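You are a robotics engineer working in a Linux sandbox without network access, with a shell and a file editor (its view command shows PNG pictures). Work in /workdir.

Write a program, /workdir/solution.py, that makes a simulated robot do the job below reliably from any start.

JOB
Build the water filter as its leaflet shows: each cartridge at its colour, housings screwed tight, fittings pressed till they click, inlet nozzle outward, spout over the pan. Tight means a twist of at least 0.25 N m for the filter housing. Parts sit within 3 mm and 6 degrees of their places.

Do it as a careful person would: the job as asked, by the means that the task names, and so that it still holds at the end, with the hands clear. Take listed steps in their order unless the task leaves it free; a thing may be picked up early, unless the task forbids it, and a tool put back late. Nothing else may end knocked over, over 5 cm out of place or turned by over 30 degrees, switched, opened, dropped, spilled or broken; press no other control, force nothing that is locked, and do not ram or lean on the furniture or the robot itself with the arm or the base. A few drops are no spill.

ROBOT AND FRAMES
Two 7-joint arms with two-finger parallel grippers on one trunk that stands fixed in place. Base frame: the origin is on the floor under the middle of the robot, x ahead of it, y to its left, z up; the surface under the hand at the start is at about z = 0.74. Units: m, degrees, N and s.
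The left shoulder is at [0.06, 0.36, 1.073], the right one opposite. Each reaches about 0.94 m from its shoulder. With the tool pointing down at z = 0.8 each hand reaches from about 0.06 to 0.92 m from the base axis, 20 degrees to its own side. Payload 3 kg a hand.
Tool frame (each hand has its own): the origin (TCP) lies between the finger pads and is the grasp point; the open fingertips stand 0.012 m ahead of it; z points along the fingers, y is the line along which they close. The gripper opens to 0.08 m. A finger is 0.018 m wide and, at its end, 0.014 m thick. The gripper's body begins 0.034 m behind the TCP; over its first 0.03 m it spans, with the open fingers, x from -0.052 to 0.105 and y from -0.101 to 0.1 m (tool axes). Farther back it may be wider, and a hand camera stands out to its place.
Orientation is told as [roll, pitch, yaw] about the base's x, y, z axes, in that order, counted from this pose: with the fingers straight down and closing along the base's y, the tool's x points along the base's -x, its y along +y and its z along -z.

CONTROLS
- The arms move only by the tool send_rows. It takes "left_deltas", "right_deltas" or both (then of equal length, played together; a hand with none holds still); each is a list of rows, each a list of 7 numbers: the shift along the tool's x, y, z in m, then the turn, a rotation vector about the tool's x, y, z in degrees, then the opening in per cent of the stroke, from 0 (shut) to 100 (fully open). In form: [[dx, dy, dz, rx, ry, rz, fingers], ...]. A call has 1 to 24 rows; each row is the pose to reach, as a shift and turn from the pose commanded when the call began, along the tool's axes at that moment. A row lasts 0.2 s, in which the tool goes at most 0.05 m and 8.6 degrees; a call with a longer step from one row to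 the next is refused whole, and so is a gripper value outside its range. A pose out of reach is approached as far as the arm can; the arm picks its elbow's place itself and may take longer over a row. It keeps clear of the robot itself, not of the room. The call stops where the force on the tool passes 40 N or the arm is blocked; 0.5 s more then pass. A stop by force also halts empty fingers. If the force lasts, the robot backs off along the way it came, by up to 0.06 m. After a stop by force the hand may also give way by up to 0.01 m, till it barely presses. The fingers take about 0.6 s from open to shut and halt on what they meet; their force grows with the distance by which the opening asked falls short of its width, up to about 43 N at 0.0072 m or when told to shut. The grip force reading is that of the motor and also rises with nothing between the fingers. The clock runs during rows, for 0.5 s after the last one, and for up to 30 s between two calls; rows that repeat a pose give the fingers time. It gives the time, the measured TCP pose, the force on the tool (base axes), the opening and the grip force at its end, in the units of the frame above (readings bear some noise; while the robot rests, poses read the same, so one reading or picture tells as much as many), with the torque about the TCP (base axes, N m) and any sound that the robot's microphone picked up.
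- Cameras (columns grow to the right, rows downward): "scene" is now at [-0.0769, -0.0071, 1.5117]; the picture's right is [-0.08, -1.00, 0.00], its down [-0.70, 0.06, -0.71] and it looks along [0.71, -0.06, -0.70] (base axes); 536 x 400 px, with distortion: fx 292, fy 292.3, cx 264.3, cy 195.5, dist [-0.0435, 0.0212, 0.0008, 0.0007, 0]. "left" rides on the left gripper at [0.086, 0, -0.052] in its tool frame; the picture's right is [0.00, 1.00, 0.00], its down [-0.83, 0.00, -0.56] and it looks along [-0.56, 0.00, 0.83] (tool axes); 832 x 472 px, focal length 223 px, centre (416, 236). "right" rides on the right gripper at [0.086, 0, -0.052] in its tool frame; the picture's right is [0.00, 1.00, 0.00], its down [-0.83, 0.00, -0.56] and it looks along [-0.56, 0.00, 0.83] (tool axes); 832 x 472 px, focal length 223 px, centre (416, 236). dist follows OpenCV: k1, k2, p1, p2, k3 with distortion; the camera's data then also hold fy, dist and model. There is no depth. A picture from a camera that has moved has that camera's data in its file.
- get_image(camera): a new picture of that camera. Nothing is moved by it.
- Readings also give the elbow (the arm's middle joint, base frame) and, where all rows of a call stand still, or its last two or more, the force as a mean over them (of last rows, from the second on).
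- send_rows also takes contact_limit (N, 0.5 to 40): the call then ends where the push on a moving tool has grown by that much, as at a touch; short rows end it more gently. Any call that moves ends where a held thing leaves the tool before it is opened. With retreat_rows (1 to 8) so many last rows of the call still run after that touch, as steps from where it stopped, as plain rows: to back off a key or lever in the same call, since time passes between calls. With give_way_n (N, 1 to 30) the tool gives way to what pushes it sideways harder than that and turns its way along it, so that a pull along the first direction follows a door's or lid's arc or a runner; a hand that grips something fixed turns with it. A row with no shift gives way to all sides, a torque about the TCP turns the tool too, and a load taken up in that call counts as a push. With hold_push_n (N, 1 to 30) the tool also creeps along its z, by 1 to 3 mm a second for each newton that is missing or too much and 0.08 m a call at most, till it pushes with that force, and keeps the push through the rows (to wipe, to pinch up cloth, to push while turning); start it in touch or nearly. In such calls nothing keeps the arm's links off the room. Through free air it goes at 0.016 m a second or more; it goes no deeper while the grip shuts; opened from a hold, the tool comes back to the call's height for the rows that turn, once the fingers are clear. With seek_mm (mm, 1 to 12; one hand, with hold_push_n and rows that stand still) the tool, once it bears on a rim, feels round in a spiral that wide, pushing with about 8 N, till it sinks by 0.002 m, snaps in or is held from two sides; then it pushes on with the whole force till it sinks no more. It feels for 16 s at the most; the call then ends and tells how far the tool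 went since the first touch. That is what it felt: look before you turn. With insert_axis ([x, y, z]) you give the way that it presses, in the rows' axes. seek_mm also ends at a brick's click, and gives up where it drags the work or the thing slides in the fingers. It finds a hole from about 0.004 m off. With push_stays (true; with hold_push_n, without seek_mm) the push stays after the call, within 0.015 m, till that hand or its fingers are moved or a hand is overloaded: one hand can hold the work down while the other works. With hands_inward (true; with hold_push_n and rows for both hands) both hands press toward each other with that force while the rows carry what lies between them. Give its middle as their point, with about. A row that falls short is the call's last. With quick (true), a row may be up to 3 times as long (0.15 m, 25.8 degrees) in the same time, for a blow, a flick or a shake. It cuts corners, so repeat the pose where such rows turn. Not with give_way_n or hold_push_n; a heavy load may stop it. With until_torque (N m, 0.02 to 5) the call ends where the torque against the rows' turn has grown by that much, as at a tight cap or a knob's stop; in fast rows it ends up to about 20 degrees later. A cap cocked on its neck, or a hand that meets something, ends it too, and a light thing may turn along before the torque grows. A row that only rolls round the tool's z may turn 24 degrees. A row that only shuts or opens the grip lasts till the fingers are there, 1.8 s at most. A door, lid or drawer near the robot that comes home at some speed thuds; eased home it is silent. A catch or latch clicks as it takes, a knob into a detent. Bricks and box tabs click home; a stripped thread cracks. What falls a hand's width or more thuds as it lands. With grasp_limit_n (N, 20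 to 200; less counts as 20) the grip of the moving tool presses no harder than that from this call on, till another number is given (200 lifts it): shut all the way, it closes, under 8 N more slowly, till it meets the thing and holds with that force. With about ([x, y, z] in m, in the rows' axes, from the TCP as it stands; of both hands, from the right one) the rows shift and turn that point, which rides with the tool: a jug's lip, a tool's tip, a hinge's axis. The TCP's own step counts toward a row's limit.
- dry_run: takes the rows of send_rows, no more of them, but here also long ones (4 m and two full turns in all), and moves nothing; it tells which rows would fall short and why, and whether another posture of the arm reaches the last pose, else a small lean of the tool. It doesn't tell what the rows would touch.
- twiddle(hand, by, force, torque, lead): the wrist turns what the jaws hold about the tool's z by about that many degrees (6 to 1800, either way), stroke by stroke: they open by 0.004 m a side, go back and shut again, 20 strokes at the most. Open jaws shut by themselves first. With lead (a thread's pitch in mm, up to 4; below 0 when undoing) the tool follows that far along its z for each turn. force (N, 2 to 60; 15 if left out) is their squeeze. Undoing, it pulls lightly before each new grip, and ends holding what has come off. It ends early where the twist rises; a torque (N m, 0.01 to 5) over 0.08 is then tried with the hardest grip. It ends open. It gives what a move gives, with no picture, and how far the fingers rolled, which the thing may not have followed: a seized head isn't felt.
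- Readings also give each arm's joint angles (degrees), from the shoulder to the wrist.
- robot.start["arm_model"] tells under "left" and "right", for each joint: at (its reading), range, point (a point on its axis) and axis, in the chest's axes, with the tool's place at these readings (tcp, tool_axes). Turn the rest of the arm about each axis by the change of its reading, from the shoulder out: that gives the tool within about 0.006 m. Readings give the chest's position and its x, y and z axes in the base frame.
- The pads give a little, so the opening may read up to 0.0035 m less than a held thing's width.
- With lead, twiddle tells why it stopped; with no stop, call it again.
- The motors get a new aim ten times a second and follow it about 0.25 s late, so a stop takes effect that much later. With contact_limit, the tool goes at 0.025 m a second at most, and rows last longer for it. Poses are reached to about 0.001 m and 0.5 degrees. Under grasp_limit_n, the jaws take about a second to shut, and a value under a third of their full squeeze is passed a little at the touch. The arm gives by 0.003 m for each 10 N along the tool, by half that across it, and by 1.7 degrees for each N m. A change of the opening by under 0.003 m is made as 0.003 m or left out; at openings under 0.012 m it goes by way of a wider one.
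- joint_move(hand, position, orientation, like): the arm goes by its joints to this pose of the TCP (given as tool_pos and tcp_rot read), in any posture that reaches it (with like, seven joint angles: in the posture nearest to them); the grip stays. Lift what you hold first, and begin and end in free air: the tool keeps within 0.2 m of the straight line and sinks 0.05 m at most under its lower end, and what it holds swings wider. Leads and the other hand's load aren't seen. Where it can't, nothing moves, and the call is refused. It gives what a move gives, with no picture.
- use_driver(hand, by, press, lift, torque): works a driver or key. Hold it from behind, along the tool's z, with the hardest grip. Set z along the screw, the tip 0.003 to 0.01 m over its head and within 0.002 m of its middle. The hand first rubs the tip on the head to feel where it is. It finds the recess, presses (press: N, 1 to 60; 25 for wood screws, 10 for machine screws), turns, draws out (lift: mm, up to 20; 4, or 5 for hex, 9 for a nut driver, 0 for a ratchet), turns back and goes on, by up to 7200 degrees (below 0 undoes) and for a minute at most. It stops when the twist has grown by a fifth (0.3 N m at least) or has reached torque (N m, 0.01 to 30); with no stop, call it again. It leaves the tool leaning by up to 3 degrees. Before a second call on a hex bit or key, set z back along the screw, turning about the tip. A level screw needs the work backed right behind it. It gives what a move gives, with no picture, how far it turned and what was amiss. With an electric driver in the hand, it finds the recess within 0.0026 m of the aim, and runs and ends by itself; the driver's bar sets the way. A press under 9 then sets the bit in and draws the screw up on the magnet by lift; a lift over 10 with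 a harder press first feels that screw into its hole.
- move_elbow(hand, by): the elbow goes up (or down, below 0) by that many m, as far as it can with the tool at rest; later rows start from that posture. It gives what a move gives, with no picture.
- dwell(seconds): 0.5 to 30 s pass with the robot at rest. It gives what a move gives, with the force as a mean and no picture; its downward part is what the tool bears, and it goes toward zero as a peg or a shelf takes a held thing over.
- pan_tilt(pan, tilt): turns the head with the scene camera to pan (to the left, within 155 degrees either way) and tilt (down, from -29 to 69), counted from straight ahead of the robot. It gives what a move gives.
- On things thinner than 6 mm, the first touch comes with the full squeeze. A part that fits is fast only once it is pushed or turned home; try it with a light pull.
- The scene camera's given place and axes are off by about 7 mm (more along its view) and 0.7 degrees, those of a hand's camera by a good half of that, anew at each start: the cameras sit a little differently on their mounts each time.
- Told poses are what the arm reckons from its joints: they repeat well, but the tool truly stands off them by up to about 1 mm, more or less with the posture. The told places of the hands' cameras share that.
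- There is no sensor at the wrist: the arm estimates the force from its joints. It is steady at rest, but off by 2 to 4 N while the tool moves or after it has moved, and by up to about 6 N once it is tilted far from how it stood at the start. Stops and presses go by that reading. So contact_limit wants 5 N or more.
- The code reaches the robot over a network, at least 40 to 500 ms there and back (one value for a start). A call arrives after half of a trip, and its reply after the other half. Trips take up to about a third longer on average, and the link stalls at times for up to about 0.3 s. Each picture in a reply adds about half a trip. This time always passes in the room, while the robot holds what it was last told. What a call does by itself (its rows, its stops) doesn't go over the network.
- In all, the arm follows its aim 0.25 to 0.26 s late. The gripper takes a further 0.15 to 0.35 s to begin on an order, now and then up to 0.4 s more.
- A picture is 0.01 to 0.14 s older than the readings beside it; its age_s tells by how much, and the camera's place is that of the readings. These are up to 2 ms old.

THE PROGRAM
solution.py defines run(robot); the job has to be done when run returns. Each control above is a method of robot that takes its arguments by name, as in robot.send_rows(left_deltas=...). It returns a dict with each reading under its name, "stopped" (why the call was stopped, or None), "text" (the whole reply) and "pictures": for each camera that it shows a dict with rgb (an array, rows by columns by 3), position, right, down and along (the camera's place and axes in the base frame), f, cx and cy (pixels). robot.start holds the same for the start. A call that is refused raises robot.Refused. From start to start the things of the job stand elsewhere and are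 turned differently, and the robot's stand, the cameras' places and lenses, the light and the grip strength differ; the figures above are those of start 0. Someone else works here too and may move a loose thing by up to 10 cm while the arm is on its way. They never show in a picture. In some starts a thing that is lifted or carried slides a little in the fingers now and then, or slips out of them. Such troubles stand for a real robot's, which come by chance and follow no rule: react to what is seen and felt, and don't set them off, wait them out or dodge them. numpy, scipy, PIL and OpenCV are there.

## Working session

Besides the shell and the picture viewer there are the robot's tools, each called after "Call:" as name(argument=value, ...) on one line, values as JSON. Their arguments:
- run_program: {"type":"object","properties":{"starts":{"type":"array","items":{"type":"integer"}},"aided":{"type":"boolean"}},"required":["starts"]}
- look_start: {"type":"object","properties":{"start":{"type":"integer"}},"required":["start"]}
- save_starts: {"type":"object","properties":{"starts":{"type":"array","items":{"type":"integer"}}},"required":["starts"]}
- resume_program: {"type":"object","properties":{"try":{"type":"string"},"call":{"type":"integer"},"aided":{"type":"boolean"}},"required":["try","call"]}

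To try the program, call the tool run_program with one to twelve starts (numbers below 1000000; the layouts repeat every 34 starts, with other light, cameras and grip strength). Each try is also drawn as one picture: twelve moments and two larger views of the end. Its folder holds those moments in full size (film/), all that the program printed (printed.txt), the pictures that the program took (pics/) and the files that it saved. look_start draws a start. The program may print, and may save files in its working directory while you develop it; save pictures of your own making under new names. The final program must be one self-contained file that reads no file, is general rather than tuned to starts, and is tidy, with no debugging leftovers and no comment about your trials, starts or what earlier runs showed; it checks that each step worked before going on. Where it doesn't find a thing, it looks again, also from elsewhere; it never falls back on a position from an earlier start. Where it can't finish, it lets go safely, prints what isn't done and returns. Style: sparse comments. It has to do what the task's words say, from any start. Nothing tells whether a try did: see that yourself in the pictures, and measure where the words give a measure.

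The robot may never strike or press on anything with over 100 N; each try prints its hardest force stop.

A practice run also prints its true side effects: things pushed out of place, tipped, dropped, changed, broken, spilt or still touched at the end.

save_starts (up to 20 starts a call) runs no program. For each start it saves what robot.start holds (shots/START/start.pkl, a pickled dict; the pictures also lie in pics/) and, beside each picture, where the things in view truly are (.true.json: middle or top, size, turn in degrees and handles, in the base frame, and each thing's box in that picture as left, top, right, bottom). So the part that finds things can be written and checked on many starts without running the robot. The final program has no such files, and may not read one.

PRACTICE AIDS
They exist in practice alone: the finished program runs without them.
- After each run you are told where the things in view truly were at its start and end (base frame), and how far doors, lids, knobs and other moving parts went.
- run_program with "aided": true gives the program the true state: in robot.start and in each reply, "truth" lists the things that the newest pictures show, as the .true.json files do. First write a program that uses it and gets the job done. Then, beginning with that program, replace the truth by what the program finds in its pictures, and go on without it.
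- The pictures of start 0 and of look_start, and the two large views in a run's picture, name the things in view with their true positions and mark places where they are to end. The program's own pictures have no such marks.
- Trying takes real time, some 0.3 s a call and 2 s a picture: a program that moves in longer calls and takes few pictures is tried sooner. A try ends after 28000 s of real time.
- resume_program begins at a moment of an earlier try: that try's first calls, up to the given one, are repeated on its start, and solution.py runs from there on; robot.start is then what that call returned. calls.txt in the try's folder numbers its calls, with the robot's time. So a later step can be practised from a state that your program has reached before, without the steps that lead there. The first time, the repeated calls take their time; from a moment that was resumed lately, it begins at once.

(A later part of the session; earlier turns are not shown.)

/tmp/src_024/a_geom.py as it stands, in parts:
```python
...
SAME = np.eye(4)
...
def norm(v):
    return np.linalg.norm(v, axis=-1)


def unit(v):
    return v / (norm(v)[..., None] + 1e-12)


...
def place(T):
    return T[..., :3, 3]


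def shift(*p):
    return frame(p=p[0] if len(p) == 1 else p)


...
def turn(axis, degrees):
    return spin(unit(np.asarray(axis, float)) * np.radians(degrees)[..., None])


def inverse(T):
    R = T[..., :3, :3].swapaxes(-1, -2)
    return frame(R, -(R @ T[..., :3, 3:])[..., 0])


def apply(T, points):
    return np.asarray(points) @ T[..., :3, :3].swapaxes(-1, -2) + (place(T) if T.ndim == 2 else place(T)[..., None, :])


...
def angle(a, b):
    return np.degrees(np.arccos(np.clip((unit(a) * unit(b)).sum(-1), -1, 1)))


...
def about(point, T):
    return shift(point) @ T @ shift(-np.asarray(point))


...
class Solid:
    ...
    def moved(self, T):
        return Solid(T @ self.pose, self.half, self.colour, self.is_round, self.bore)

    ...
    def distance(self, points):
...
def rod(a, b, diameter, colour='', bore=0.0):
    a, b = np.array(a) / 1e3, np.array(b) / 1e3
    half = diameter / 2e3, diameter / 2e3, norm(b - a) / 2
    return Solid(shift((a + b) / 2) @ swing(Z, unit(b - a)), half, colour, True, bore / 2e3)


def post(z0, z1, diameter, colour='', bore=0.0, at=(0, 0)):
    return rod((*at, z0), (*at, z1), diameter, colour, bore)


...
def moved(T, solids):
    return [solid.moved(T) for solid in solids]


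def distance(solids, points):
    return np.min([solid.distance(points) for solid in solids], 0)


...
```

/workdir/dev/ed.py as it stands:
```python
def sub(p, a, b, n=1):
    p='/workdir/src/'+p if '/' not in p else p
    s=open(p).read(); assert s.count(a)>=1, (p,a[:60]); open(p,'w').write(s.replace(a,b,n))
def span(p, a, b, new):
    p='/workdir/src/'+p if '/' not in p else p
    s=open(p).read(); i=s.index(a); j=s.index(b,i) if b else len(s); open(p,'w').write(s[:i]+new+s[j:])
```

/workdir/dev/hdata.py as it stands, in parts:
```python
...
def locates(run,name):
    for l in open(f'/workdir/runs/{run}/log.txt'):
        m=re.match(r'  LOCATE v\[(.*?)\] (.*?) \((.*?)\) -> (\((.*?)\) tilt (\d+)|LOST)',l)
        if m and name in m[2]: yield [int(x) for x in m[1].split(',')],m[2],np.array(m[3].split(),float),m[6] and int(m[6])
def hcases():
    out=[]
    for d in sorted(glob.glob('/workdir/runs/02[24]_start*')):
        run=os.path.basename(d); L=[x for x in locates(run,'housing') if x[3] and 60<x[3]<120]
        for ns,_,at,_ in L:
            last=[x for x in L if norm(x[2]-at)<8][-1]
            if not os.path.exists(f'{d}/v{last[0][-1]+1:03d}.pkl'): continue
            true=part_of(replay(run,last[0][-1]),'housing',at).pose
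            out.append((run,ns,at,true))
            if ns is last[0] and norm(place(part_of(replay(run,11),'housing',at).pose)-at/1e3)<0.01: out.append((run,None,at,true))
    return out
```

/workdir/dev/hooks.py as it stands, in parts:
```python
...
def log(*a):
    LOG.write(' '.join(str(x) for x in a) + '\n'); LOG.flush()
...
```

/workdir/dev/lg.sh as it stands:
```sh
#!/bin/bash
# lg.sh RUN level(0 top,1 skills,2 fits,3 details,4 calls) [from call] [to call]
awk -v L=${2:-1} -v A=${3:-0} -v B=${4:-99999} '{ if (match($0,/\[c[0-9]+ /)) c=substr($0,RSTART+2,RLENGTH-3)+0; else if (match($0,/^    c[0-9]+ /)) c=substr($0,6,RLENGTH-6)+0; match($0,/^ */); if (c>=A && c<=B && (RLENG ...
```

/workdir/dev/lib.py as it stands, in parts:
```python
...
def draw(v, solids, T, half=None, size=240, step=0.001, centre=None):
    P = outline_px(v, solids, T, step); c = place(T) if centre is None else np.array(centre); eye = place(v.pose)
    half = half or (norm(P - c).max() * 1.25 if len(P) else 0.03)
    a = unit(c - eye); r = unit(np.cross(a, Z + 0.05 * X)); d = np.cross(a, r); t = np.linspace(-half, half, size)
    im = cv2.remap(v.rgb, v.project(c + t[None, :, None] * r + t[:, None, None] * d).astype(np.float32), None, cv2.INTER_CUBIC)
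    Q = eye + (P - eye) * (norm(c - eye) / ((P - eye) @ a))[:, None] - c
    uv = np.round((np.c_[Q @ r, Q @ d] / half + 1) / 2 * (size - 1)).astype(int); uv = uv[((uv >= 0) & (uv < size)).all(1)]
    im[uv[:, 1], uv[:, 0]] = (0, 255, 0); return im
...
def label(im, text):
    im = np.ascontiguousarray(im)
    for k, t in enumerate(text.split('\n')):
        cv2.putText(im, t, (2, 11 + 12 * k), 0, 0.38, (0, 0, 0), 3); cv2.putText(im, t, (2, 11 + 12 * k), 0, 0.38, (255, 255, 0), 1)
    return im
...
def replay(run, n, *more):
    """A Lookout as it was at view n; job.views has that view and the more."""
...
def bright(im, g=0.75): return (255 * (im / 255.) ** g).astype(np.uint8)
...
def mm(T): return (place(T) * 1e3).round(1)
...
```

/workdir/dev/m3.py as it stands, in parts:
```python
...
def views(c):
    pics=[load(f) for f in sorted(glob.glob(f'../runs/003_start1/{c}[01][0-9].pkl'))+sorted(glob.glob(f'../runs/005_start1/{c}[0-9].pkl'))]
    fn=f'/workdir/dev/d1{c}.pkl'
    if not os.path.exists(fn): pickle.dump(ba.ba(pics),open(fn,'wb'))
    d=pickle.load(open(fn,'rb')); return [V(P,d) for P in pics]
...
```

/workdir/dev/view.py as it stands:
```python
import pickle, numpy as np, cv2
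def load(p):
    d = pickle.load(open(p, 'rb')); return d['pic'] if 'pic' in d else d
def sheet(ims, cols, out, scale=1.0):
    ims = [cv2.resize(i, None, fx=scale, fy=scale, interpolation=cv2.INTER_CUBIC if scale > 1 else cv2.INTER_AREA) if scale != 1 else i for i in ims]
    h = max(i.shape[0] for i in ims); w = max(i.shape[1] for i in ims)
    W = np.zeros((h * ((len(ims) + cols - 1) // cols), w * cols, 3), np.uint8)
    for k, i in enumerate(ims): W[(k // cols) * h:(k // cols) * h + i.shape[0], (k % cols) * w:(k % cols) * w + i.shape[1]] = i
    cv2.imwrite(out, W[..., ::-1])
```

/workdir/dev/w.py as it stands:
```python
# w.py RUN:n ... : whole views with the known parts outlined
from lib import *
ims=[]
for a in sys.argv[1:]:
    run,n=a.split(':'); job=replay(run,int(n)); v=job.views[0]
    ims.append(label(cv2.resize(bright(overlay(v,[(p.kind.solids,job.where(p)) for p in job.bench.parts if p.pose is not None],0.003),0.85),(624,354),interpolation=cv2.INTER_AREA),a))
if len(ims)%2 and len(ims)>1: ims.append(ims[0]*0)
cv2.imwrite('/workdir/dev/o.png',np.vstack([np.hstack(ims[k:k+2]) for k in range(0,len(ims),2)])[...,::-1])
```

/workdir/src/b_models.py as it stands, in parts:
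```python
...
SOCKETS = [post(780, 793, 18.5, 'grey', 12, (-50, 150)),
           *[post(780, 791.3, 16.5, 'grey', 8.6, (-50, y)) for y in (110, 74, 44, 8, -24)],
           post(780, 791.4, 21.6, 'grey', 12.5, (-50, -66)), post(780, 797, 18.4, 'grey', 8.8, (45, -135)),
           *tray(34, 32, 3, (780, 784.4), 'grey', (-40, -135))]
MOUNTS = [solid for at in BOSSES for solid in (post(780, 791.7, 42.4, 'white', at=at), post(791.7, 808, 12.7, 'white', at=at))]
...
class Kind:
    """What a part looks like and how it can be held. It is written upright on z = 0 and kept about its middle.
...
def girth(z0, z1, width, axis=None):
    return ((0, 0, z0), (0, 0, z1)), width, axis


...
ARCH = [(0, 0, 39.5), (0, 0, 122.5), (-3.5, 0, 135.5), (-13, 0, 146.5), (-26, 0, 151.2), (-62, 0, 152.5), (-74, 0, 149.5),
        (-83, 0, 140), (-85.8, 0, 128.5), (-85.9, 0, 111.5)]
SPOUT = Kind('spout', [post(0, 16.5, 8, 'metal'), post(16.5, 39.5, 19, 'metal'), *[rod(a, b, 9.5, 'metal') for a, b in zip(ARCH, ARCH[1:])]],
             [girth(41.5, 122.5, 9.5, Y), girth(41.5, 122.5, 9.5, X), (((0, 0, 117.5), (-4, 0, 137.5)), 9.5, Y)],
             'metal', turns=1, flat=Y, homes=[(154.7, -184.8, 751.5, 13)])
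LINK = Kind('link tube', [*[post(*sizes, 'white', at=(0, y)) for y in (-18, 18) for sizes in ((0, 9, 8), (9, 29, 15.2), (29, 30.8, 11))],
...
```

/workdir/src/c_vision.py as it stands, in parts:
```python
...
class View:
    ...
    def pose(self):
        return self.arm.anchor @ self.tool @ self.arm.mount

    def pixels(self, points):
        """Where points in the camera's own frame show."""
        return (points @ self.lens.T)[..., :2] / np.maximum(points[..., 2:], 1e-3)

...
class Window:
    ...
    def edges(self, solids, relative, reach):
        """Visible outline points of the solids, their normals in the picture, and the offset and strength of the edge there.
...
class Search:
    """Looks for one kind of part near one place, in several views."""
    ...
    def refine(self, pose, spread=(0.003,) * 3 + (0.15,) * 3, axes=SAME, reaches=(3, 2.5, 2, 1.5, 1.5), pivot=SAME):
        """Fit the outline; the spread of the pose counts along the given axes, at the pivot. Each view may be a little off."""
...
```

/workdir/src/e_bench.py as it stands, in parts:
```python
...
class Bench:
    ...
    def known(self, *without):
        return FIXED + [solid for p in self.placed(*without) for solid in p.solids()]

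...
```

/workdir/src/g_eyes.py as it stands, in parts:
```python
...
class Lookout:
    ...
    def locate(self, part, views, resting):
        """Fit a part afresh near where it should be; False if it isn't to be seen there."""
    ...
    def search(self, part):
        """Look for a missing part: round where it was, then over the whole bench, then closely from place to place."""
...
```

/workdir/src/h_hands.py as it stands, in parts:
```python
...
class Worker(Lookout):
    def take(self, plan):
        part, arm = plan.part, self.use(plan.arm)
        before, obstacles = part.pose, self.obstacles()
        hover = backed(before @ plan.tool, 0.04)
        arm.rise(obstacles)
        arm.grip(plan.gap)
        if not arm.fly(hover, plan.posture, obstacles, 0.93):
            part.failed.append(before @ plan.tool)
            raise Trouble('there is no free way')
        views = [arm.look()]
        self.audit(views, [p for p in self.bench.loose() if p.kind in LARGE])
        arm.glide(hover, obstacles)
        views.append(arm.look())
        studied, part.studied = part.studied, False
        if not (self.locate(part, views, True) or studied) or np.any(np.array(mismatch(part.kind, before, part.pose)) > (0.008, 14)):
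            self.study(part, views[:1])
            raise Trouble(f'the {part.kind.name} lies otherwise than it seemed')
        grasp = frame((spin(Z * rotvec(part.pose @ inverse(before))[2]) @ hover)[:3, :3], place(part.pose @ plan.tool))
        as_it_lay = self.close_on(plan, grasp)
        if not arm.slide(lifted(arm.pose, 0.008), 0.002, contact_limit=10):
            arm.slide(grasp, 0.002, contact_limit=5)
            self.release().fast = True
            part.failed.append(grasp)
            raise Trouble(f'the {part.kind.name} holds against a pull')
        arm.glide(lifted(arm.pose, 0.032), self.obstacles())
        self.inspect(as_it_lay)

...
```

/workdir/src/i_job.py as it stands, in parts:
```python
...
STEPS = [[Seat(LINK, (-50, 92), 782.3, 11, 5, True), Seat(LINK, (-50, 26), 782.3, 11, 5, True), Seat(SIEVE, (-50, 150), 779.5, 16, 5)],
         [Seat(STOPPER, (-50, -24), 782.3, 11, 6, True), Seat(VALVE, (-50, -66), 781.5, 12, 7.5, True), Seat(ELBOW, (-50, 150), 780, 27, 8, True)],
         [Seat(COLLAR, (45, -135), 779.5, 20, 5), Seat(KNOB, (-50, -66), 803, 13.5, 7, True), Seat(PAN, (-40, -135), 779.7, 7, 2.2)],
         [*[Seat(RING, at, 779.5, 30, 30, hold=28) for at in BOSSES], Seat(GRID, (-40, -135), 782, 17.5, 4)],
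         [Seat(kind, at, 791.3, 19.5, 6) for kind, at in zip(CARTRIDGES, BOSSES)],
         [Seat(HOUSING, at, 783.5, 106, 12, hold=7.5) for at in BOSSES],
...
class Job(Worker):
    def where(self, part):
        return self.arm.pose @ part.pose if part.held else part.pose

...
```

```bash
cd /workdir; W=150 dev/lg.sh 024_start12 4 1126 1191 | grep -v "dwell" | sed 's/send_ //; s/contact_limit/cl/; s/right hand //' | cut -c1-130; dev/py dev/w.py 024_start12:184 024_start12:185 024_start12:186 024_start12:187
```

```text
    c1126 2364.7 r  p=(-233.1 61.9 797.8) F=[-1.0, -1.0, -2.0] gap=25.9 
  LOCATE v[182, 183] spout (-229.5 60.1 749.5) -> (-229.8 60.0 749.5) tilt 90 turn 0.1 q 0.59 e 0.49 f 0.76 s 1.8 lead 0.59
    c1129 2369.2 r  p=(-233.1 61.7 797.8) F=[-1.0, -1.0, -2.0] gap=25.9 
    c1130 2370.4 r  p=(-233.0 61.6 761.6) F=[-2.0, -1.0, -3.0] gap=25.9 
    c1131 2372.2 r {'cl': 7} p=(-233.2 61.3 757.8) F=[1.0, -2.0, -0.0] gap=25.9 
    c1132 2373.6 r  p=(-233.1 61.3 757.9) F=[1.0, -2.0, -0.0] gap=8.9 
    c1133 2375.4 r {'cl': 10} p=(-232.7 61.2 765.8) F=[-2.0, -1.0, -4.0] gap=8.9 
    c1134 2376.6 r  p=(-233.1 61.1 797.9) F=[-0.0, -2.0, -4.0] gap=8.9 
  INHAND v184 (-1.1 0.0 9.0) d [-3.2  0.   4.7] r [-0.6 -0.2  0.2] #6 q 0.72 e 0.62 f 0.72 s 0.6 lead 1.00
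 INSERT spout [c1136 t2377.9 r2634 u489]
    c1137 2382.3 r  p=(-233.4 60.6 959.8) F=[-3.0, -1.0, -2.0] gap=8.9 
    c1138 2384.7 r joint  p=(-126.7 -36.6 923.2) F=[-1.0, 2.0, -1.0] gap=8.9 dq=2 
    c1139 2387.0 r joint  p=(44.8 -148.9 960.3) F=[-2.0, 4.0, -1.0] gap=8.9 dq=0 
    c1140 2388.6 r  p=(44.7 -149.0 888.8) F=[1.0, -0.0, -2.0] gap=8.9 
  carried to (45.0 -135.0 860.8) tilt 0 lean 60 [c1140 t2388.6 r2641 u490]
    c1141 2389.5 r {'cl': 6} p=(44.7 -149.1 887.2) F=[-0.0, 2.0, -2.0] gap=8.9 
  INHAND v185 (-4.3 0.0 13.8) d [ 0.1 -0.2 -0.3] r [-0.5 -0.3  0. ] #0 q 0.66 e 0.56 f 0.46 s 0.7 lead 1.00
   register [-1.   0.1 -5. ] n 422 e 0.72
    c1144 2393.1 r  p=(44.5 -149.0 884.4) F=[-2.0, 2.0, -3.0] gap=8.9 
    c1145 2395.3 r {'cl': 6} p=(44.8 -149.1 879.1) F=[-1.0, 0.0, 1.0] gap=8.9 ! ['stopped in row 7 (right hand): touch']
   lower 6 N -> 15.0 clicks 4 xy [ 0.2 -0.4]
    c1146 2397.3 r {'cl': 10} p=(45.2 -149.0 879.1) F=[-1.0, 2.0, -0.0] gap=8.9 ! ['stopped in row 6 (right hand): touch']
   lower 10 N -> 15.0 clicks 4 xy [ 0.6 -0.3]
    c1147 2398.3 r  p=(44.3 -148.8 882.0) F=[-1.0, 1.0, -3.0] gap=8.9 
    c1148 2399.3 r  p=(43.6 -147.7 881.8) F=[-1.0, 2.0, -2.0] gap=8.9 
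    c1149 2401.3 r {'cl': 6} p=(43.7 -147.5 879.0) F=[-1.0, -0.0, 0.0] gap=8.9 ! ['stopped in row 6 (right hand): touch']
   lower 6 N -> 14.9 clicks 4 xy [-0.9  0.1]
    c1150 2403.4 r {'cl': 10} p=(44.2 -147.4 879.0) F=[-2.0, 2.0, 0.0] gap=8.9 ! ['stopped in row 7 (right hand): touch']
   lower 10 N -> 14.9 clicks 4 xy [-0.4  0.2]
    c1151 2404.4 r  p=(44.4 -147.1 881.8) F=[-1.0, 2.0, -2.0] gap=8.9 
    c1152 2405.4 r  p=(44.1 -149.3 881.7) F=[0.0, 2.0, -4.0] gap=8.9 
    c1153 2407.3 r {'cl': 6} p=(44.0 -149.3 879.2) F=[-1.0, 2.0, 0.0] gap=8.9 ! ['stopped in row 5 (right hand): touch']
   lower 6 N -> 15.1 clicks 4 xy [-0.6  0.7]
    c1154 2409.3 r {'cl': 10} p=(44.4 -149.5 879.2) F=[-1.0, 1.0, -1.0] gap=8.9 ! ['stopped in row 6 (right hand): touch']
   lower 10 N -> 15.1 clicks 4 xy [-0.2  0.5]
    c1155 2410.3 r  p=(44.5 -149.3 881.9) F=[0.0, 0.0, -2.0] gap=8.9 
    c1156 2411.3 r  p=(43.0 -148.1 881.8) F=[-1.0, 1.0, -0.0] gap=8.9 
    c1157 2413.3 r {'cl': 6} p=(43.4 -148.9 879.4) F=[-2.0, 2.0, -1.0] gap=8.9 ! ['stopped in row 6 (right hand): touch']
   lower 6 N -> 15.3 clicks 4 xy [-0.1 -0.1]
    c1158 2415.3 r {'cl': 10} p=(43.8 -149.1 879.4) F=[-2.0, 1.0, 1.0] gap=8.9 ! ['stopped in row 6 (right hand): touch']
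   lower 10 N -> 15.3 clicks 4 xy [ 0.3 -0.3]
    c1159 2416.3 r  p=(42.8 -148.7 881.9) F=[-1.0, 2.0, -2.0] gap=8.9 
    c1160 2417.3 r  p=(44.8 -148.8 881.5) F=[-0.0, 1.0, -2.0] gap=8.9 
    c1161 2419.3 r {'cl': 6} p=(44.8 -148.5 879.1) F=[-1.0, 0.0, -0.0] gap=8.9 ! ['stopped in row 6 (right hand): touch']
   lower 6 N -> 15.0 clicks 4 xy [-0.9  0.2]
    c1162 2421.3 r {'cl': 10} p=(45.2 -148.8 879.0) F=[-0.0, -1.0, 0.0] gap=8.9 ! ['stopped in row 6 (right hand): touch']
   lower 10 N -> 14.9 clicks 4 xy [-0.5 -0.1]
    c1163 2422.3 r  p=(44.3 -148.7 881.3) F=[-2.0, 0.0, -1.0] gap=8.9 
    c1164 2423.3 r  p=(43.9 -146.0 881.5) F=[-1.0, 0.0, -2.0] gap=8.9 
    c1165 2425.3 r {'cl': 6} p=(44.0 -146.2 878.8) F=[-1.0, -1.0, 1.0] gap=8.9 ! ['stopped in row 6 (right hand): touch']
   lower 6 N -> 14.7 clicks 4 xy [-0.6  0.3]
    c1166 2427.4 r {'cl': 10} p=(44.5 -146.4 878.8) F=[-3.0, -0.0, -0.0] gap=8.9 ! ['stopped in row 6 (right hand): touch']
   lower 10 N -> 14.7 clicks 4 xy [-0.1 -0. ]
    c1167 2428.4 r  p=(44.5 -146.1 881.6) F=[-1.0, 1.0, -2.0] gap=8.9 
    c1168 2429.6 r  p=(44.3 -151.0 881.3) F=[0.0, 2.0, -1.0] gap=8.9 
    c1169 2433.4 r {'cl': 6} p=(44.2 -150.7 869.8) F=[-2.0, 1.0, -0.0] gap=8.9 ! ['stopped in row 15 (right hand): touch']
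   lower 6 N -> 5.7 clicks 4 xy [-0.4  0.4]
    c1170 2435.8 r {'cl': 10} p=(44.6 -150.7 869.7) F=[-1.0, 2.0, -0.0] gap=8.9 ! ['stopped in row 8 (right hand): touch']
   lower 10 N -> 5.6 clicks 4 xy [0.  0.3]
    c1171 2436.7 r  p=(43.9 -151.0 872.0) F=[-1.0, 1.0, -2.0] gap=8.9 
    c1172 2437.9 r  p=(44.3 -146.1 872.6) F=[-1.0, 0.0, -1.0] gap=8.9 
    c1173 2440.7 r {'cl': 10} p=(44.8 -145.9 869.9) F=[-1.0, 1.0, -1.0] gap=8.9 ! ['stopped in row 9 (right hand): touch']
   lower 10 N -> 5.2 clicks 4 xy [0.2 0. ]
    c1174 2441.7 r  p=(44.0 -146.0 871.8) F=[-1.0, 1.0, -1.0] gap=8.9 
    c1175 2443.0 r  p=(43.6 -156.2 870.8) F=[-1.0, 1.0, -3.0] gap=8.9 
    c1176 2445.5 r {'cl': 10} p=(44.0 -156.6 869.1) F=[-0.0, 2.0, -0.0] gap=8.9 ! ['stopped in row 8 (right hand): touch']
   lower 10 N -> 6.0 clicks 4 xy [-0.5 -0.6]
    c1177 2446.5 r  p=(44.1 -156.5 870.3) F=[-0.0, 1.0, -2.0] gap=8.9 
    c1178 2448.2 r  p=(44.8 -140.6 872.7) F=[-0.0, -1.0, -1.0] gap=8.9 
    c1179 2451.2 r {'cl': 10} p=(44.9 -140.3 869.4) F=[-0.0, 1.0, 0.0] gap=8.9 ! ['stopped in row 11 (right hand): touch']
   lower 10 N -> 4.3 clicks 4 xy [0.2 0.6]
    c1180 2452.2 r  p=(43.9 -140.6 872.2) F=[1.0, 0.0, -2.0] gap=8.9 
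    c1181 2454.2 r  p=(44.2 -161.1 869.8) F=[-1.0, 2.0, -1.0] gap=8.9 
    c1182 2456.8 r {'cl': 10} p=(44.2 -161.9 868.6) F=[-1.0, 1.0, 0.0] gap=8.9 ! ['stopped in row 9 (right hand): touch']
   lower 10 N -> 6.8 clicks 4 xy [-0.3 -1. ]
    c1183 2457.8 r  p=(43.9 -161.3 868.8) F=[-0.0, 1.0, 0.0] gap=8.9 
    c1184 2459.8 r  p=(44.7 -140.5 872.3) F=[-1.0, 1.0, -1.0] gap=8.9 
    c1185 2462.7 r {'cl': 10} p=(45.0 -139.8 869.2) F=[-1.0, 1.0, 0.0] gap=8.9 ! ['stopped in row 11 (right hand): touch']
   lower 10 N -> 4.1 clicks 4 xy [0.3 1.1]
    c1186 2463.9 r  p=(45.0 -139.9 869.1) F=[-0.0, 1.0, -1.0] gap=34.8 
    c1187 2465.4 r  p=(44.2 -139.9 913.6) F=[-0.0, 0.0, -2.0] gap=34.8 
    c1190 2469.3 r  p=(43.6 -163.1 959.2) F=[-2.0, 0.0, -2.0] gap=34.8 
    c1191 2471.8 r joint  p=(47.9 -121.2 1021.0) F=[-2.0, -1.0, -1.0] gap=34.8 dq=0 
```

View /workdir/dev/o.png

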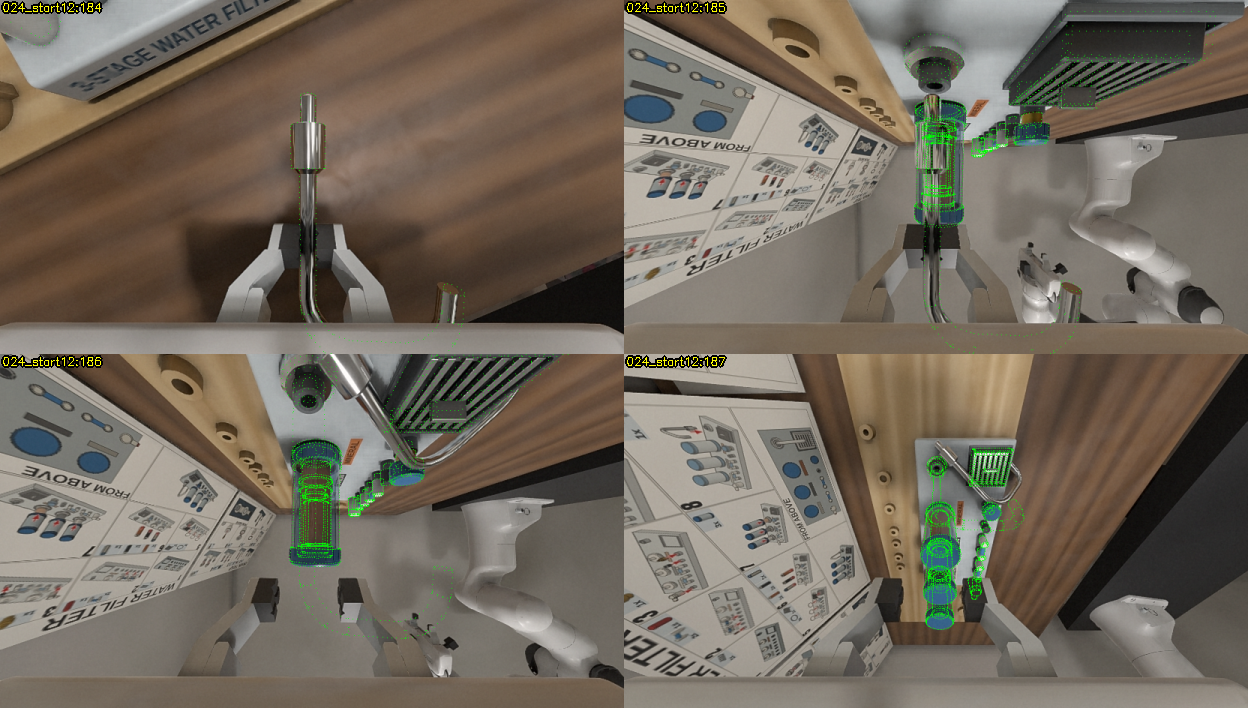

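```bash
cd /workdir; cat > dev/t5.py <<'E'
from lib import *
ims=[]
for run,n in (('024_start12',179),('024_start12',184),('024_start12',185)):
    job=replay(run,n); v=job.views[0]; p=job.arm.load; A=job.arm.pose
    S=Search(SPOUT,[v],job.bench.known(),place(A@p.pose),0.03,loose=False)
    print(n,mm(p.pose))
    base=p.pose if n!=185 else replay(run,184).arm.load.pose
    down=unit(-(replay(run,184).arm.pose[2,:3]))
    for s in (-3,0,2,4,6,8,10):
        row=[]
        for r in (-8,-4,0,4,8):
            f=S.refine(A@shift(down*s/1e3)@about((0,0,0.008),turn(Y,r))@base,(5e-4,3e-4,5e-4,0.008,0.012,0.008),A); row.append(f.edges)
        print(s,np.round(row,2))
    ims.append(label(cv2.resize(bright(v.rgb)[90:440,340:660],None,fx=1.5,fy=1.5,interpolation=cv2.INTER_CUBIC),str(n)))
cv2.imwrite('/workdir/dev/o.png',np.hstack(ims)[...,::-1])
E
dev/py dev/t5.py
```

```text
179 [-0.7  0.   8. ]
-3 [0.5  0.52 0.59 0.34 0.37]
0 [0.52 0.55 0.58 0.55 0.49]
2 [0.51 0.58 0.63 0.58 0.43]
4 [0.51 0.56 0.65 0.57 0.46]
6 [0.52 0.56 0.62 0.6  0.48]
8 [0.53 0.54 0.55 0.6  0.5 ]
10 [0.5  0.51 0.49 0.54 0.52]
184 [-1.1  0.   9. ]
-3 [0.5  0.54 0.56 0.38 0.35]
0 [0.49 0.53 0.57 0.5  0.42]
2 [0.51 0.57 0.55 0.59 0.43]
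4 [0.51 0.55 0.65 0.6  0.45]
6 [0.55 0.59 0.68 0.51 0.49]
8 [0.56 0.58 0.57 0.59 0.49]
10 [0.54 0.54 0.5  0.56 0.47]
185 [-4.3  0.  13.8]
-3 [0.52 0.63 0.62 0.52 0.51]
0 [0.48 0.54 0.62 0.62 0.51]
2 [0.46 0.5  0.59 0.6  0.55]
4 [0.45 0.51 0.56 0.56 0.56]
6 [0.48 0.52 0.53 0.51 0.53]
8 [0.51 0.51 0.49 0.46 0.48]
10 [0.53 0.53 0.49 0.47 0.38]
```

View /workdir/dev/o.png

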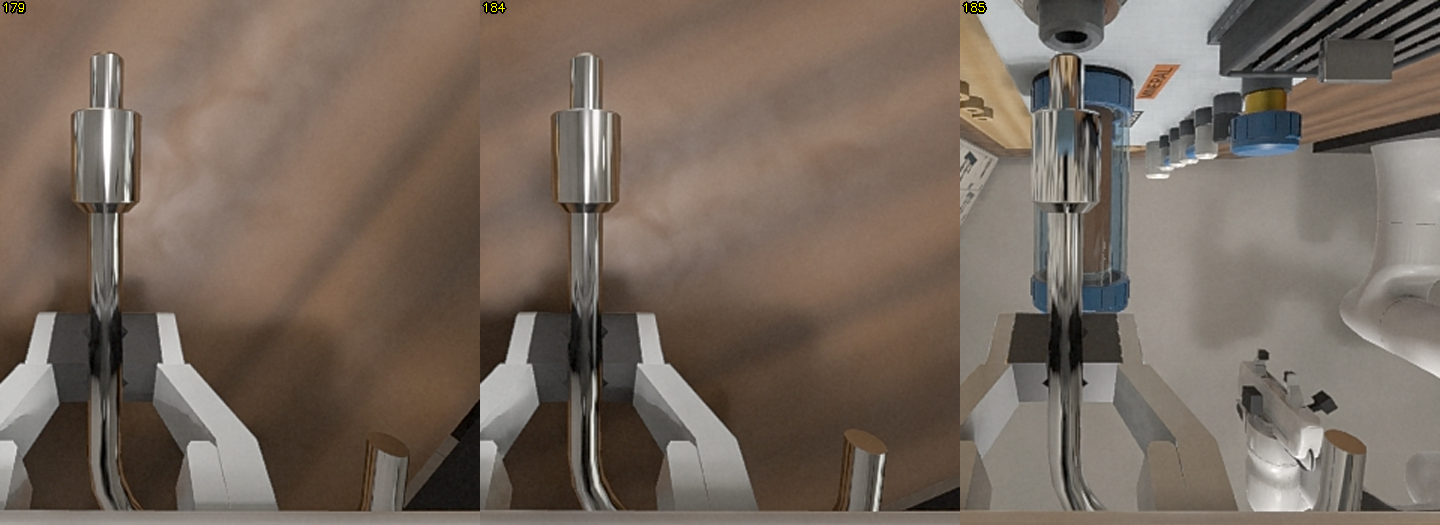

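```bash
cd /workdir; cat > dev/t6.py <<'E'
from hdata import *
sets=[]
for d in sorted(glob.glob('/workdir/runs/02[24]_start*')):
    run=os.path.basename(d)
    for ns,name,at,t in locates(run,'spout'):
        if name=='spout' and t is not None:
            job=replay(run,*ns); p=[q for q in job.bench.parts if q.kind is SPOUT][0]
            if not (t>85 or abs(at[2]-829)<2): continue
            job.locate(p,job.views,True); S=Search(SPOUT,job.views,job.bench.known(p),place(p.pose),0.02); sets.append((S,p.pose,t>85))
print(len(sets))
def model(x):
    dp,lp,ds,z1,ch,d=x[:6]; arch=[(0,0,z1+ch)]+ARCH[1:]
    return moved(shift(0,0,-SPOUT.middle),[post(x[6],lp,dp,'metal'),post(lp,z1,ds,'metal'),*[rod(a,b,d,'metal') for a,b in zip(arch,arch[1:])]])
def offs(x):
    sol=model(x); out={}
    for S,T,lying in sets:
        K=copy.copy(SPOUT); K.seen=sol; S.kind=K
        f=S.refine(T,(0.001,0.001,0.0005,0.01,0.01,0.02),reaches=(2,1.5))
        for w in S.windows:
            rel=inverse(w.pose)@f.pose; P,n,o,st=w.edges(sol,rel,2)
            if not len(P): continue
            q=apply(rel,P); z=(P[:,2]+SPOUT.middle)*1e3; rad=unit(P*(1,1,0)); 
            flow=lambda v:((w.view.pixels(apply(rel,P+v*1e-4))-w.view.pixels(q))*n).sum(1)*10
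            fr,fz=flow(rad),flow(np.tile(Z,(len(P),1))); r=norm(P[:,:2])*1e3
            for key,m,fl in (('peg d/2',(z>x[6]+.1)&(z<x[1]-.1),fr),('sleeve d/2',(z>x[1]+.1)&(z<x[3]-.1),fr),('pipe d/2',(z>x[3]+5)&(z<115)&(r<6),fr),('tip z',abs(z-x[6])<.05,fz),('sleeve lo',(abs(z-x[1])<.05)&(r>6),fz),('sleeve hi',(abs(z-x[3])<.05)&(r>6),fz)):
                m=m&(st>0.5)&(abs(fl)>0.8); out.setdefault(key,[]).extend(o[m]/fl[m])
    for k,v in out.items(): print(k,len(v),np.percentile(v,[25,50,75]).round(2))
offs([8,16.5,19,39.5,0,9.5,0])
E
time dev/py dev/t6.py
```

```text
21
peg d/2 269 [-0.58 -0.17  0.04]
sleeve d/2 1060 [-0.83 -0.38 -0.04]
pipe d/2 3420 [-0.67 -0.3   0.01]
tip z 66 [0.58 0.8  1.27]
sleeve lo 330 [-0.32  0.07  0.41]
sleeve hi 441 [-0.35  0.09  0.36]
real	0m53.348s
user	0m47.902s
sys	0m2.570s
```

```bash
cd /workdir; cat > /tmp/p4.py <<'E'
from ed import sub, span
span('b_models.py',"SPOUT = Kind('spout'","             'metal', turns=1",'''SPOUT = Kind('spout', [post(0, 0.8, 6, 'metal'), post(0.8, 16.5, 7.9, 'metal'), post(16.5, 39.5, 18.1, 'metal'),
                       *[rod(a, b, 9, 'metal') for a, b in zip(ARCH, ARCH[1:])]],
             [girth(42.5, 122.5, 9, Y), girth(42.5, 122.5, 9, X), (((0, 0, 117.5), (-4, 0, 137.5)), 9, Y)],
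''')
E
dev/py /tmp/p4.py; dev/py dev/t5.py; sed -i 's/^offs(.*/offs([7.9,16.5,18.1,39.5,0,9,0.7])/' dev/t6.py; dev/py dev/t6.py
```

```text
179 [-0.7  0.   8. ]
-3 [0.53 0.67 0.7  0.52 0.52]
0 [0.54 0.58 0.72 0.62 0.59]
2 [0.53 0.55 0.7  0.71 0.5 ]
4 [0.52 0.55 0.64 0.69 0.52]
6 [0.53 0.54 0.58 0.57 0.53]
8 [0.54 0.53 0.49 0.47 0.52]
10 [0.5  0.51 0.46 0.43 0.45]
184 [-1.1  0.   9. ]
-3 [0.52 0.64 0.61 0.49 0.5 ]
0 [0.53 0.59 0.7  0.56 0.52]
2 [0.49 0.57 0.7  0.67 0.5 ]
4 [0.5  0.54 0.68 0.7  0.5 ]
6 [0.5  0.58 0.58 0.6  0.47]
8 [0.53 0.54 0.52 0.54 0.49]
10 [0.54 0.49 0.51 0.43 0.44]
185 [-4.3  0.  13.8]
-3 [0.48 0.55 0.58 0.55 0.55]
0 [0.45 0.5  0.54 0.58 0.57]
2 [0.45 0.52 0.54 0.52 0.53]
4 [0.51 0.53 0.52 0.55 0.51]
6 [0.52 0.53 0.52 0.49 0.45]
8 [0.52 0.54 0.53 0.44 0.42]
10 [0.52 0.49 0.47 0.47 0.43]
21
peg d/2 258 [-0.72 -0.33  0.13]
sleeve d/2 1098 [-0.63 -0.2   0.28]
pipe d/2 3480 [-0.49 -0.13  0.16]
tip z 83 [0.16 0.51 0.99]
sleeve lo 317 [-0.28 -0.02  0.3 ]
sleeve hi 411 [-0.29  0.14  0.41]
```

```bash
cd /workdir; cat > dev/t7.py <<'E'
# statistics of insertions: number of probes till in, per kind
import re,glob,collections,os
st=collections.defaultdict(list)
import sys
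for f in sorted(sum([glob.glob(f'/workdir/runs/{r}_start*/log.txt') for r in sys.argv[1:]],[])):
    cur=None; run=f.split('/')[-2].replace('_start','/'); hand=''
    for l in open(f):
        m=re.match(r' INSERT (.*?) \[c(\d+)',l)
        if m: cur=[m[1],m[2],[],hand]; st[m[1]].append((run,cur)); continue
        m=re.match(r'  INHAND .* #(\d+)',l)
        if m:
            if cur: cur[3]+='#'+m[1]
            else: hand='#'+m[1]
        if cur and l.startswith('   lower'): cur[2].append(float(l.split()[4]))
        if l.startswith(('==',' RECOVER')): cur=None
        if l.startswith(' TROUBLE') and cur: cur[3]+=' !'+l[9:40].strip()
for k,v in st.items():
    print(k,len(v),'lowers',sorted(len(c[2]) for _,c in v))
    for run,c in v:
        if len(c[2])>7 or '!' in c[3]: print('    ',run,'c'+c[1],c[3],[round(x) for x in c[2]][:26])
E
dev/py dev/t7.py 024 022 | cut -c1-210
```

```text
link tube 32 lowers [2, 2, 2, 2, 2, 2, 2, 2, 2, 2, 2, 3, 3, 3, 3, 3, 3, 3, 3, 3, 3, 3, 3, 3, 3, 3, 4, 4, 4, 4, 4, 5]
     024/12 c94 #0#0 !the arm was stopped on its way: [2, 2, -3]
     024/9 c92 #0#0 !the arm was stopped on its way: [2, 2, -4]
inlet sieve 16 lowers [1, 1, 1, 1, 1, 1, 1, 1, 1, 1, 2, 5, 6, 6, 6, 12]
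     024/8 c282 #19#0 [10, 10, 11, 10, 11, 10, 10, 10, 10, 9, 11, 0]
flush stopper 17 lowers [2, 3, 3, 3, 3, 3, 3, 4, 4, 4, 4, 4, 6, 7, 7, 10, 33]
     024/1 c224 #1#2 !the flush stopper doesn't go in [9, 9, 9, 9, 9, 9, 9, 9, 8, 9, 9, 9, 9, 9, 9, 9, 9, 9, 8, 8, 8, 9, 9, 9, 8, 8]
     024/13 c230 #0#0 [10, 8, 8, 10, 10, 10, 8, 2, 2, 1]
tap valve 17 lowers [0, 3, 3, 3, 3, 4, 4, 4, 4, 4, 5, 5, 5, 5, 6, 6, 6]
     022/3 c319 #0#0 !the arm was stopped on its way: [6, 4, 1, 1, -3, -3]
     024/6 c323 #1#0 !the arm was stopped on its way: [6, 4, 2, 2, -5]
     024/8 c452 #0 !the part slipped out of the fin []
inlet elbow 17 lowers [2, 2, 2, 2, 2, 2, 2, 2, 2, 2, 2, 2, 2, 2, 2, 2, 33]
     024/8 c568 #0#1 !the inlet elbow doesn't go in [44, 42, 27, 30, 30, 30, 30, 31, 30, 30, 30, 30, 30, 30, 30, 30, 30, 26, 30, 30, 30, 30, 30, 30, 30, 30]
spout collar 21 lowers [0, 1, 1, 1, 1, 1, 1, 1, 1, 1, 1, 1, 1, 3, 3, 7, 11, 11, 11, 11, 11]
     022/0 c564 #1 !the arm was stopped on its way: []
     022/2 c530 #0#0 !the spout collar doesn't go in [17, 16, 8, 8, 10, 12, 15, 9, 9, 9, 9]
     024/1 c544 #0#0 !the spout collar doesn't go in [17, 18, 10, 10, 10, 12, 9, 10, 10, 10, 10]
     024/2 c485 #0#0 !the spout collar doesn't go in [17, 16, 10, 11, 13, 14, 14, 15, 14, 17, 16]
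     024/2 c556 #0#0 !the spout collar doesn't go in [18, 19, 18, 16, 18, 18, 18, 17, 18, 18, 16]
     024/2 c625 #0#0 [18, 18, 19, 17, 19, 19, 18, 19, 19, 19, 1]
tap knob 16 lowers [2, 2, 2, 2, 2, 2, 2, 2, 2, 2, 2, 2, 2, 3, 3, 3]
drip pan 30 lowers [0, 0, 0, 0, 0, 0, 0, 0, 0, 0, 0, 0, 1, 1, 1, 1, 1, 2, 2, 2, 2, 2, 2, 2, 2, 2, 6, 11, 11, 11]
     024/3 c516 #1 !the drip pan has met something []
     024/3 c548 #0#0 !the drip pan doesn't go in [14, 15, 15, 15, 14, 15, 14, 15, 14, 15, 14]
     024/3 c615 #0 !the drip pan has met something []
     024/3 c647 #0#0 !the drip pan doesn't go in [14, 15, 14, 14, 14, 15, 14, 14, 14, 15, 14]
     024/3 c714 #0 !the drip pan has met something []
     024/3 c746 #0 !the drip pan has met something []
     024/3 c778 #0 !the drip pan has met something []
     024/3 c810 #0 !the drip pan has met something []
     024/3 c842 #0 !the drip pan has met something []
     024/3 c874 #0 !the drip pan has met something []
     024/3 c906 #0 !the drip pan has met something []
     024/3 c938 #0 !the drip pan has met something []
     024/3 c970 #0 !the drip pan has met something []
     024/3 c1002 #0#0 !the drip pan doesn't go in [14, 15, 15, 15, 15, 15, 14, 15, 14, 15, 14]
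     024/3 c1069 #0 !the drip pan has met something []
sealing ring 42 lowers [0, 0, 0, 0, 1, 1, 1, 1, 1, 1, 1, 1, 1, 1, 1, 1, 1, 1, 1, 1, 1, 1, 1, 1, 1, 1, 1, 1, 1, 1, 1, 1, 1, 1, 1, 1, 1, 1, 1, 1, 1, 1]
     022/1 c731 #16 !the part slipped out of the fin []
     022/1 c830 #16#0 !the part slipped out of the fin []
     022/8 c748 #0 !the part slipped out of the fin []
     022/8 c771 #5#20 !the part slipped out of the fin []
drip grid 15 lowers [0, 0, 1, 1, 1, 1, 1, 1, 1, 1, 1, 2, 2, 3, 11]
     024/1 c876 #0 !the part slipped out of the fin []
     024/7 c718 #0#0 !the drip grid doesn't go in [15, 15, 15, 16, 15, 16, 15, 15, 15, 15, 15]
     024/8 c951 #1 !the part slipped out of the fin []
sediment cartridge 13 lowers [1, 1, 1, 1, 1, 1, 1, 1, 1, 1, 3, 7, 11]
     024/13 c751 #1#0 !the sediment cartridge doesn't [23, 24, 23, 23, 23, 23, 22, 23, 23, 24, 23]
carbon cartridge 12 lowers [1, 1, 1, 1, 1, 1, 1, 1, 1, 1, 1, 3]
mineral cartridge 12 lowers [1, 1, 1, 1, 1, 1, 1, 1, 1, 1, 1, 3]
filter housing 34 lowers [1, 1, 1, 1, 1, 1, 1, 1, 1, 1, 1, 1, 1, 1, 1, 1, 1, 1, 1, 1, 1, 1, 1, 1, 1, 1, 1, 1, 1, 1, 1, 1, 1, 1]
spout 11 lowers [0, 2, 2, 2, 3, 3, 3, 9, 10, 11, 19]
     022/3 c1091 #1#0 !the spout doesn't go in [17, 17, 17, 17, 17, 17, 17, 17, 17, 17, 17]
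     024/11 c1199 #0#0 !the place is out of reach [17, 17, 17, 17, 16, 17, 17, 17, 17, 4]
     024/12 c1108 #0 !the arm was stopped on its way: []
     024/12 c1136 #6#0 !the spout isn't where it was [15, 15, 15, 15, 15, 15, 15, 15, 15, 15, 15, 15, 6, 6, 5, 6, 4, 7, 4]
     024/13 c1207 #2#0 [11, 11, 12, 11, 12, -1, -2, -2, -2]
```

```bash
cd /workdir; cat > dev/t8.py <<'E'
from lib import *
import re
ims=[]
for a in sys.argv[1:]:
    r,s,c=re.split('[/c]',a); run=f'{r}_start{s}'; on=False; n=None; lean=None
    for l in open(f'/workdir/runs/{run}/log.txt'):
        if l.startswith(' INSERT') and f'[c{c} ' in l: on=True
        if on and l.startswith('  INHAND'): n=int(re.search(r'v(\d+)',l)[1]); txt=l
        if on and l.startswith('   lower'): break
    job=replay(run,n); v=job.views[0]; p=job.arm.load; T=job.where(p); seat=min((s for st in STEPS for s in st if s.kind is p.kind),key=lambda s:norm(place(s.pose)-place(T)))
    c0=place(T)-Z*p.kind.middle; sol=moved(T,p.kind.solids)+[s for s in SOCKETS+MOUNTS if s.distance(c0)<0.04]
    print(a,txt.strip()[:120],'lean %.0f'%angle(job.arm.pose[:3,2],-Z))
    ims.append(label(bright(draw(v,sol,SAME,max(0.028,min(p.kind.radius,0.04)*1.2),380,0.002,c0)),a+' v%d'%n))
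while len(ims)%4 and len(ims)>4: ims.append(ims[0]*0)
cv2.imwrite('/workdir/dev/o.png',np.vstack([np.hstack(ims[k:k+4]) for k in range(0,len(ims),4)])[...,::-1])
E
dev/py dev/t8.py 022/2c530 024/1c544 024/2c485 024/2c556 022/3c1091 024/11c1199 024/1c224 024/8c568 024/7c718 024/13c751 024/8c282 024/13c1207
```

```text
022/2c530 INHAND v87 (6.1 0.1 9.9) d [ 0.   0.  -0.1] r [ 0.  -0.2 -0. ] #0 q 0.64 e 0.54 f 0.60 s 1.0 lead 1.00 lean 15
024/1c544 INHAND v78 (0.6 0.1 9.5) d [-0.  0.  0.] r [-0.1 -0.1  0. ] #0 q 0.74 e 0.64 f 0.71 s 1.1 lead 1.00 lean 1
024/2c485 INHAND v75 (6.9 0.2 9.3) d [ 0. -0. -0.] r [ 0.  -0.2 -0. ] #0 q 0.63 e 0.53 f 0.57 s 1.0 lead 1.00 lean 16
024/2c556 INHAND v81 (-0.4 0.0 8.1) d [ 0.4  0.1 -0.2] r [-0.  -0.1 -0. ] #0 q 0.57 e 0.47 f 0.74 s 1.1 lead 1.00 lean 1
022/3c1091 INHAND v174 (-4.4 0.1 5.7) d [0.  0.2 0.1] r [-0.1  0.3 -0. ] #0 q 0.50 e 0.45 f 0.19 s 0.7 lead 1.00 lean 60
024/11c1199 INHAND v192 (-0.9 0.2 8.6) d [-0.1  0.1  0.1] r [ 0.2 -0.  -0.4] #0 q 0.51 e 0.49 f 0.08 s 0.6 lead 1.00 lean 60
024/1c224 INHAND v38 (-5.5 -0.0 10.7) d [1.  0.2 1.5] r [ 0.  -0.1  0. ] #2 q 0.00 e 0.58 f -0.32 s 0.8 lead 1.00 lean 61
024/8c568 INHAND v85 (-0.1 0.1 0.9) d [0. 0. 0.] r [ 0. -0.  0.] #1 q 0.19 e 0.13 f 0.25 s 1.0 lead 1.00 lean 1
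024/7c718 INHAND v109 (0.3 0.1 14.0) d [ 0.1 -0.1  0.1] r [-0.3 -0.1  0.3] #0 q 0.61 e 0.51 f 0.41 s 0.6 lead 1.00 lean 0
024/13c751 INHAND v116 (-0.1 0.2 24.2) d [ 0.  -0.  -0.1] r [-0.1 -0.2  0. ] #0 q 0.63 e 0.53 f 0.50 s 1.2 lead 1.00 lean 2
024/8c282 INHAND v46 (-7.2 -0.1 18.3) d [0.  0.1 0.1] r [ 0. -0.  0.] #0 q 0.74 e 0.64 f 0.95 s 1.0 lead 1.00 lean 16
024/13c1207 INHAND v197 (3.9 -0.2 48.0) d [0.2 0.5 0.1] r [-0.7 -0.2  0.2] #0 q 0.63 e 0.53 f 0.45 s 0.7 lead 1.00 lean 4
```

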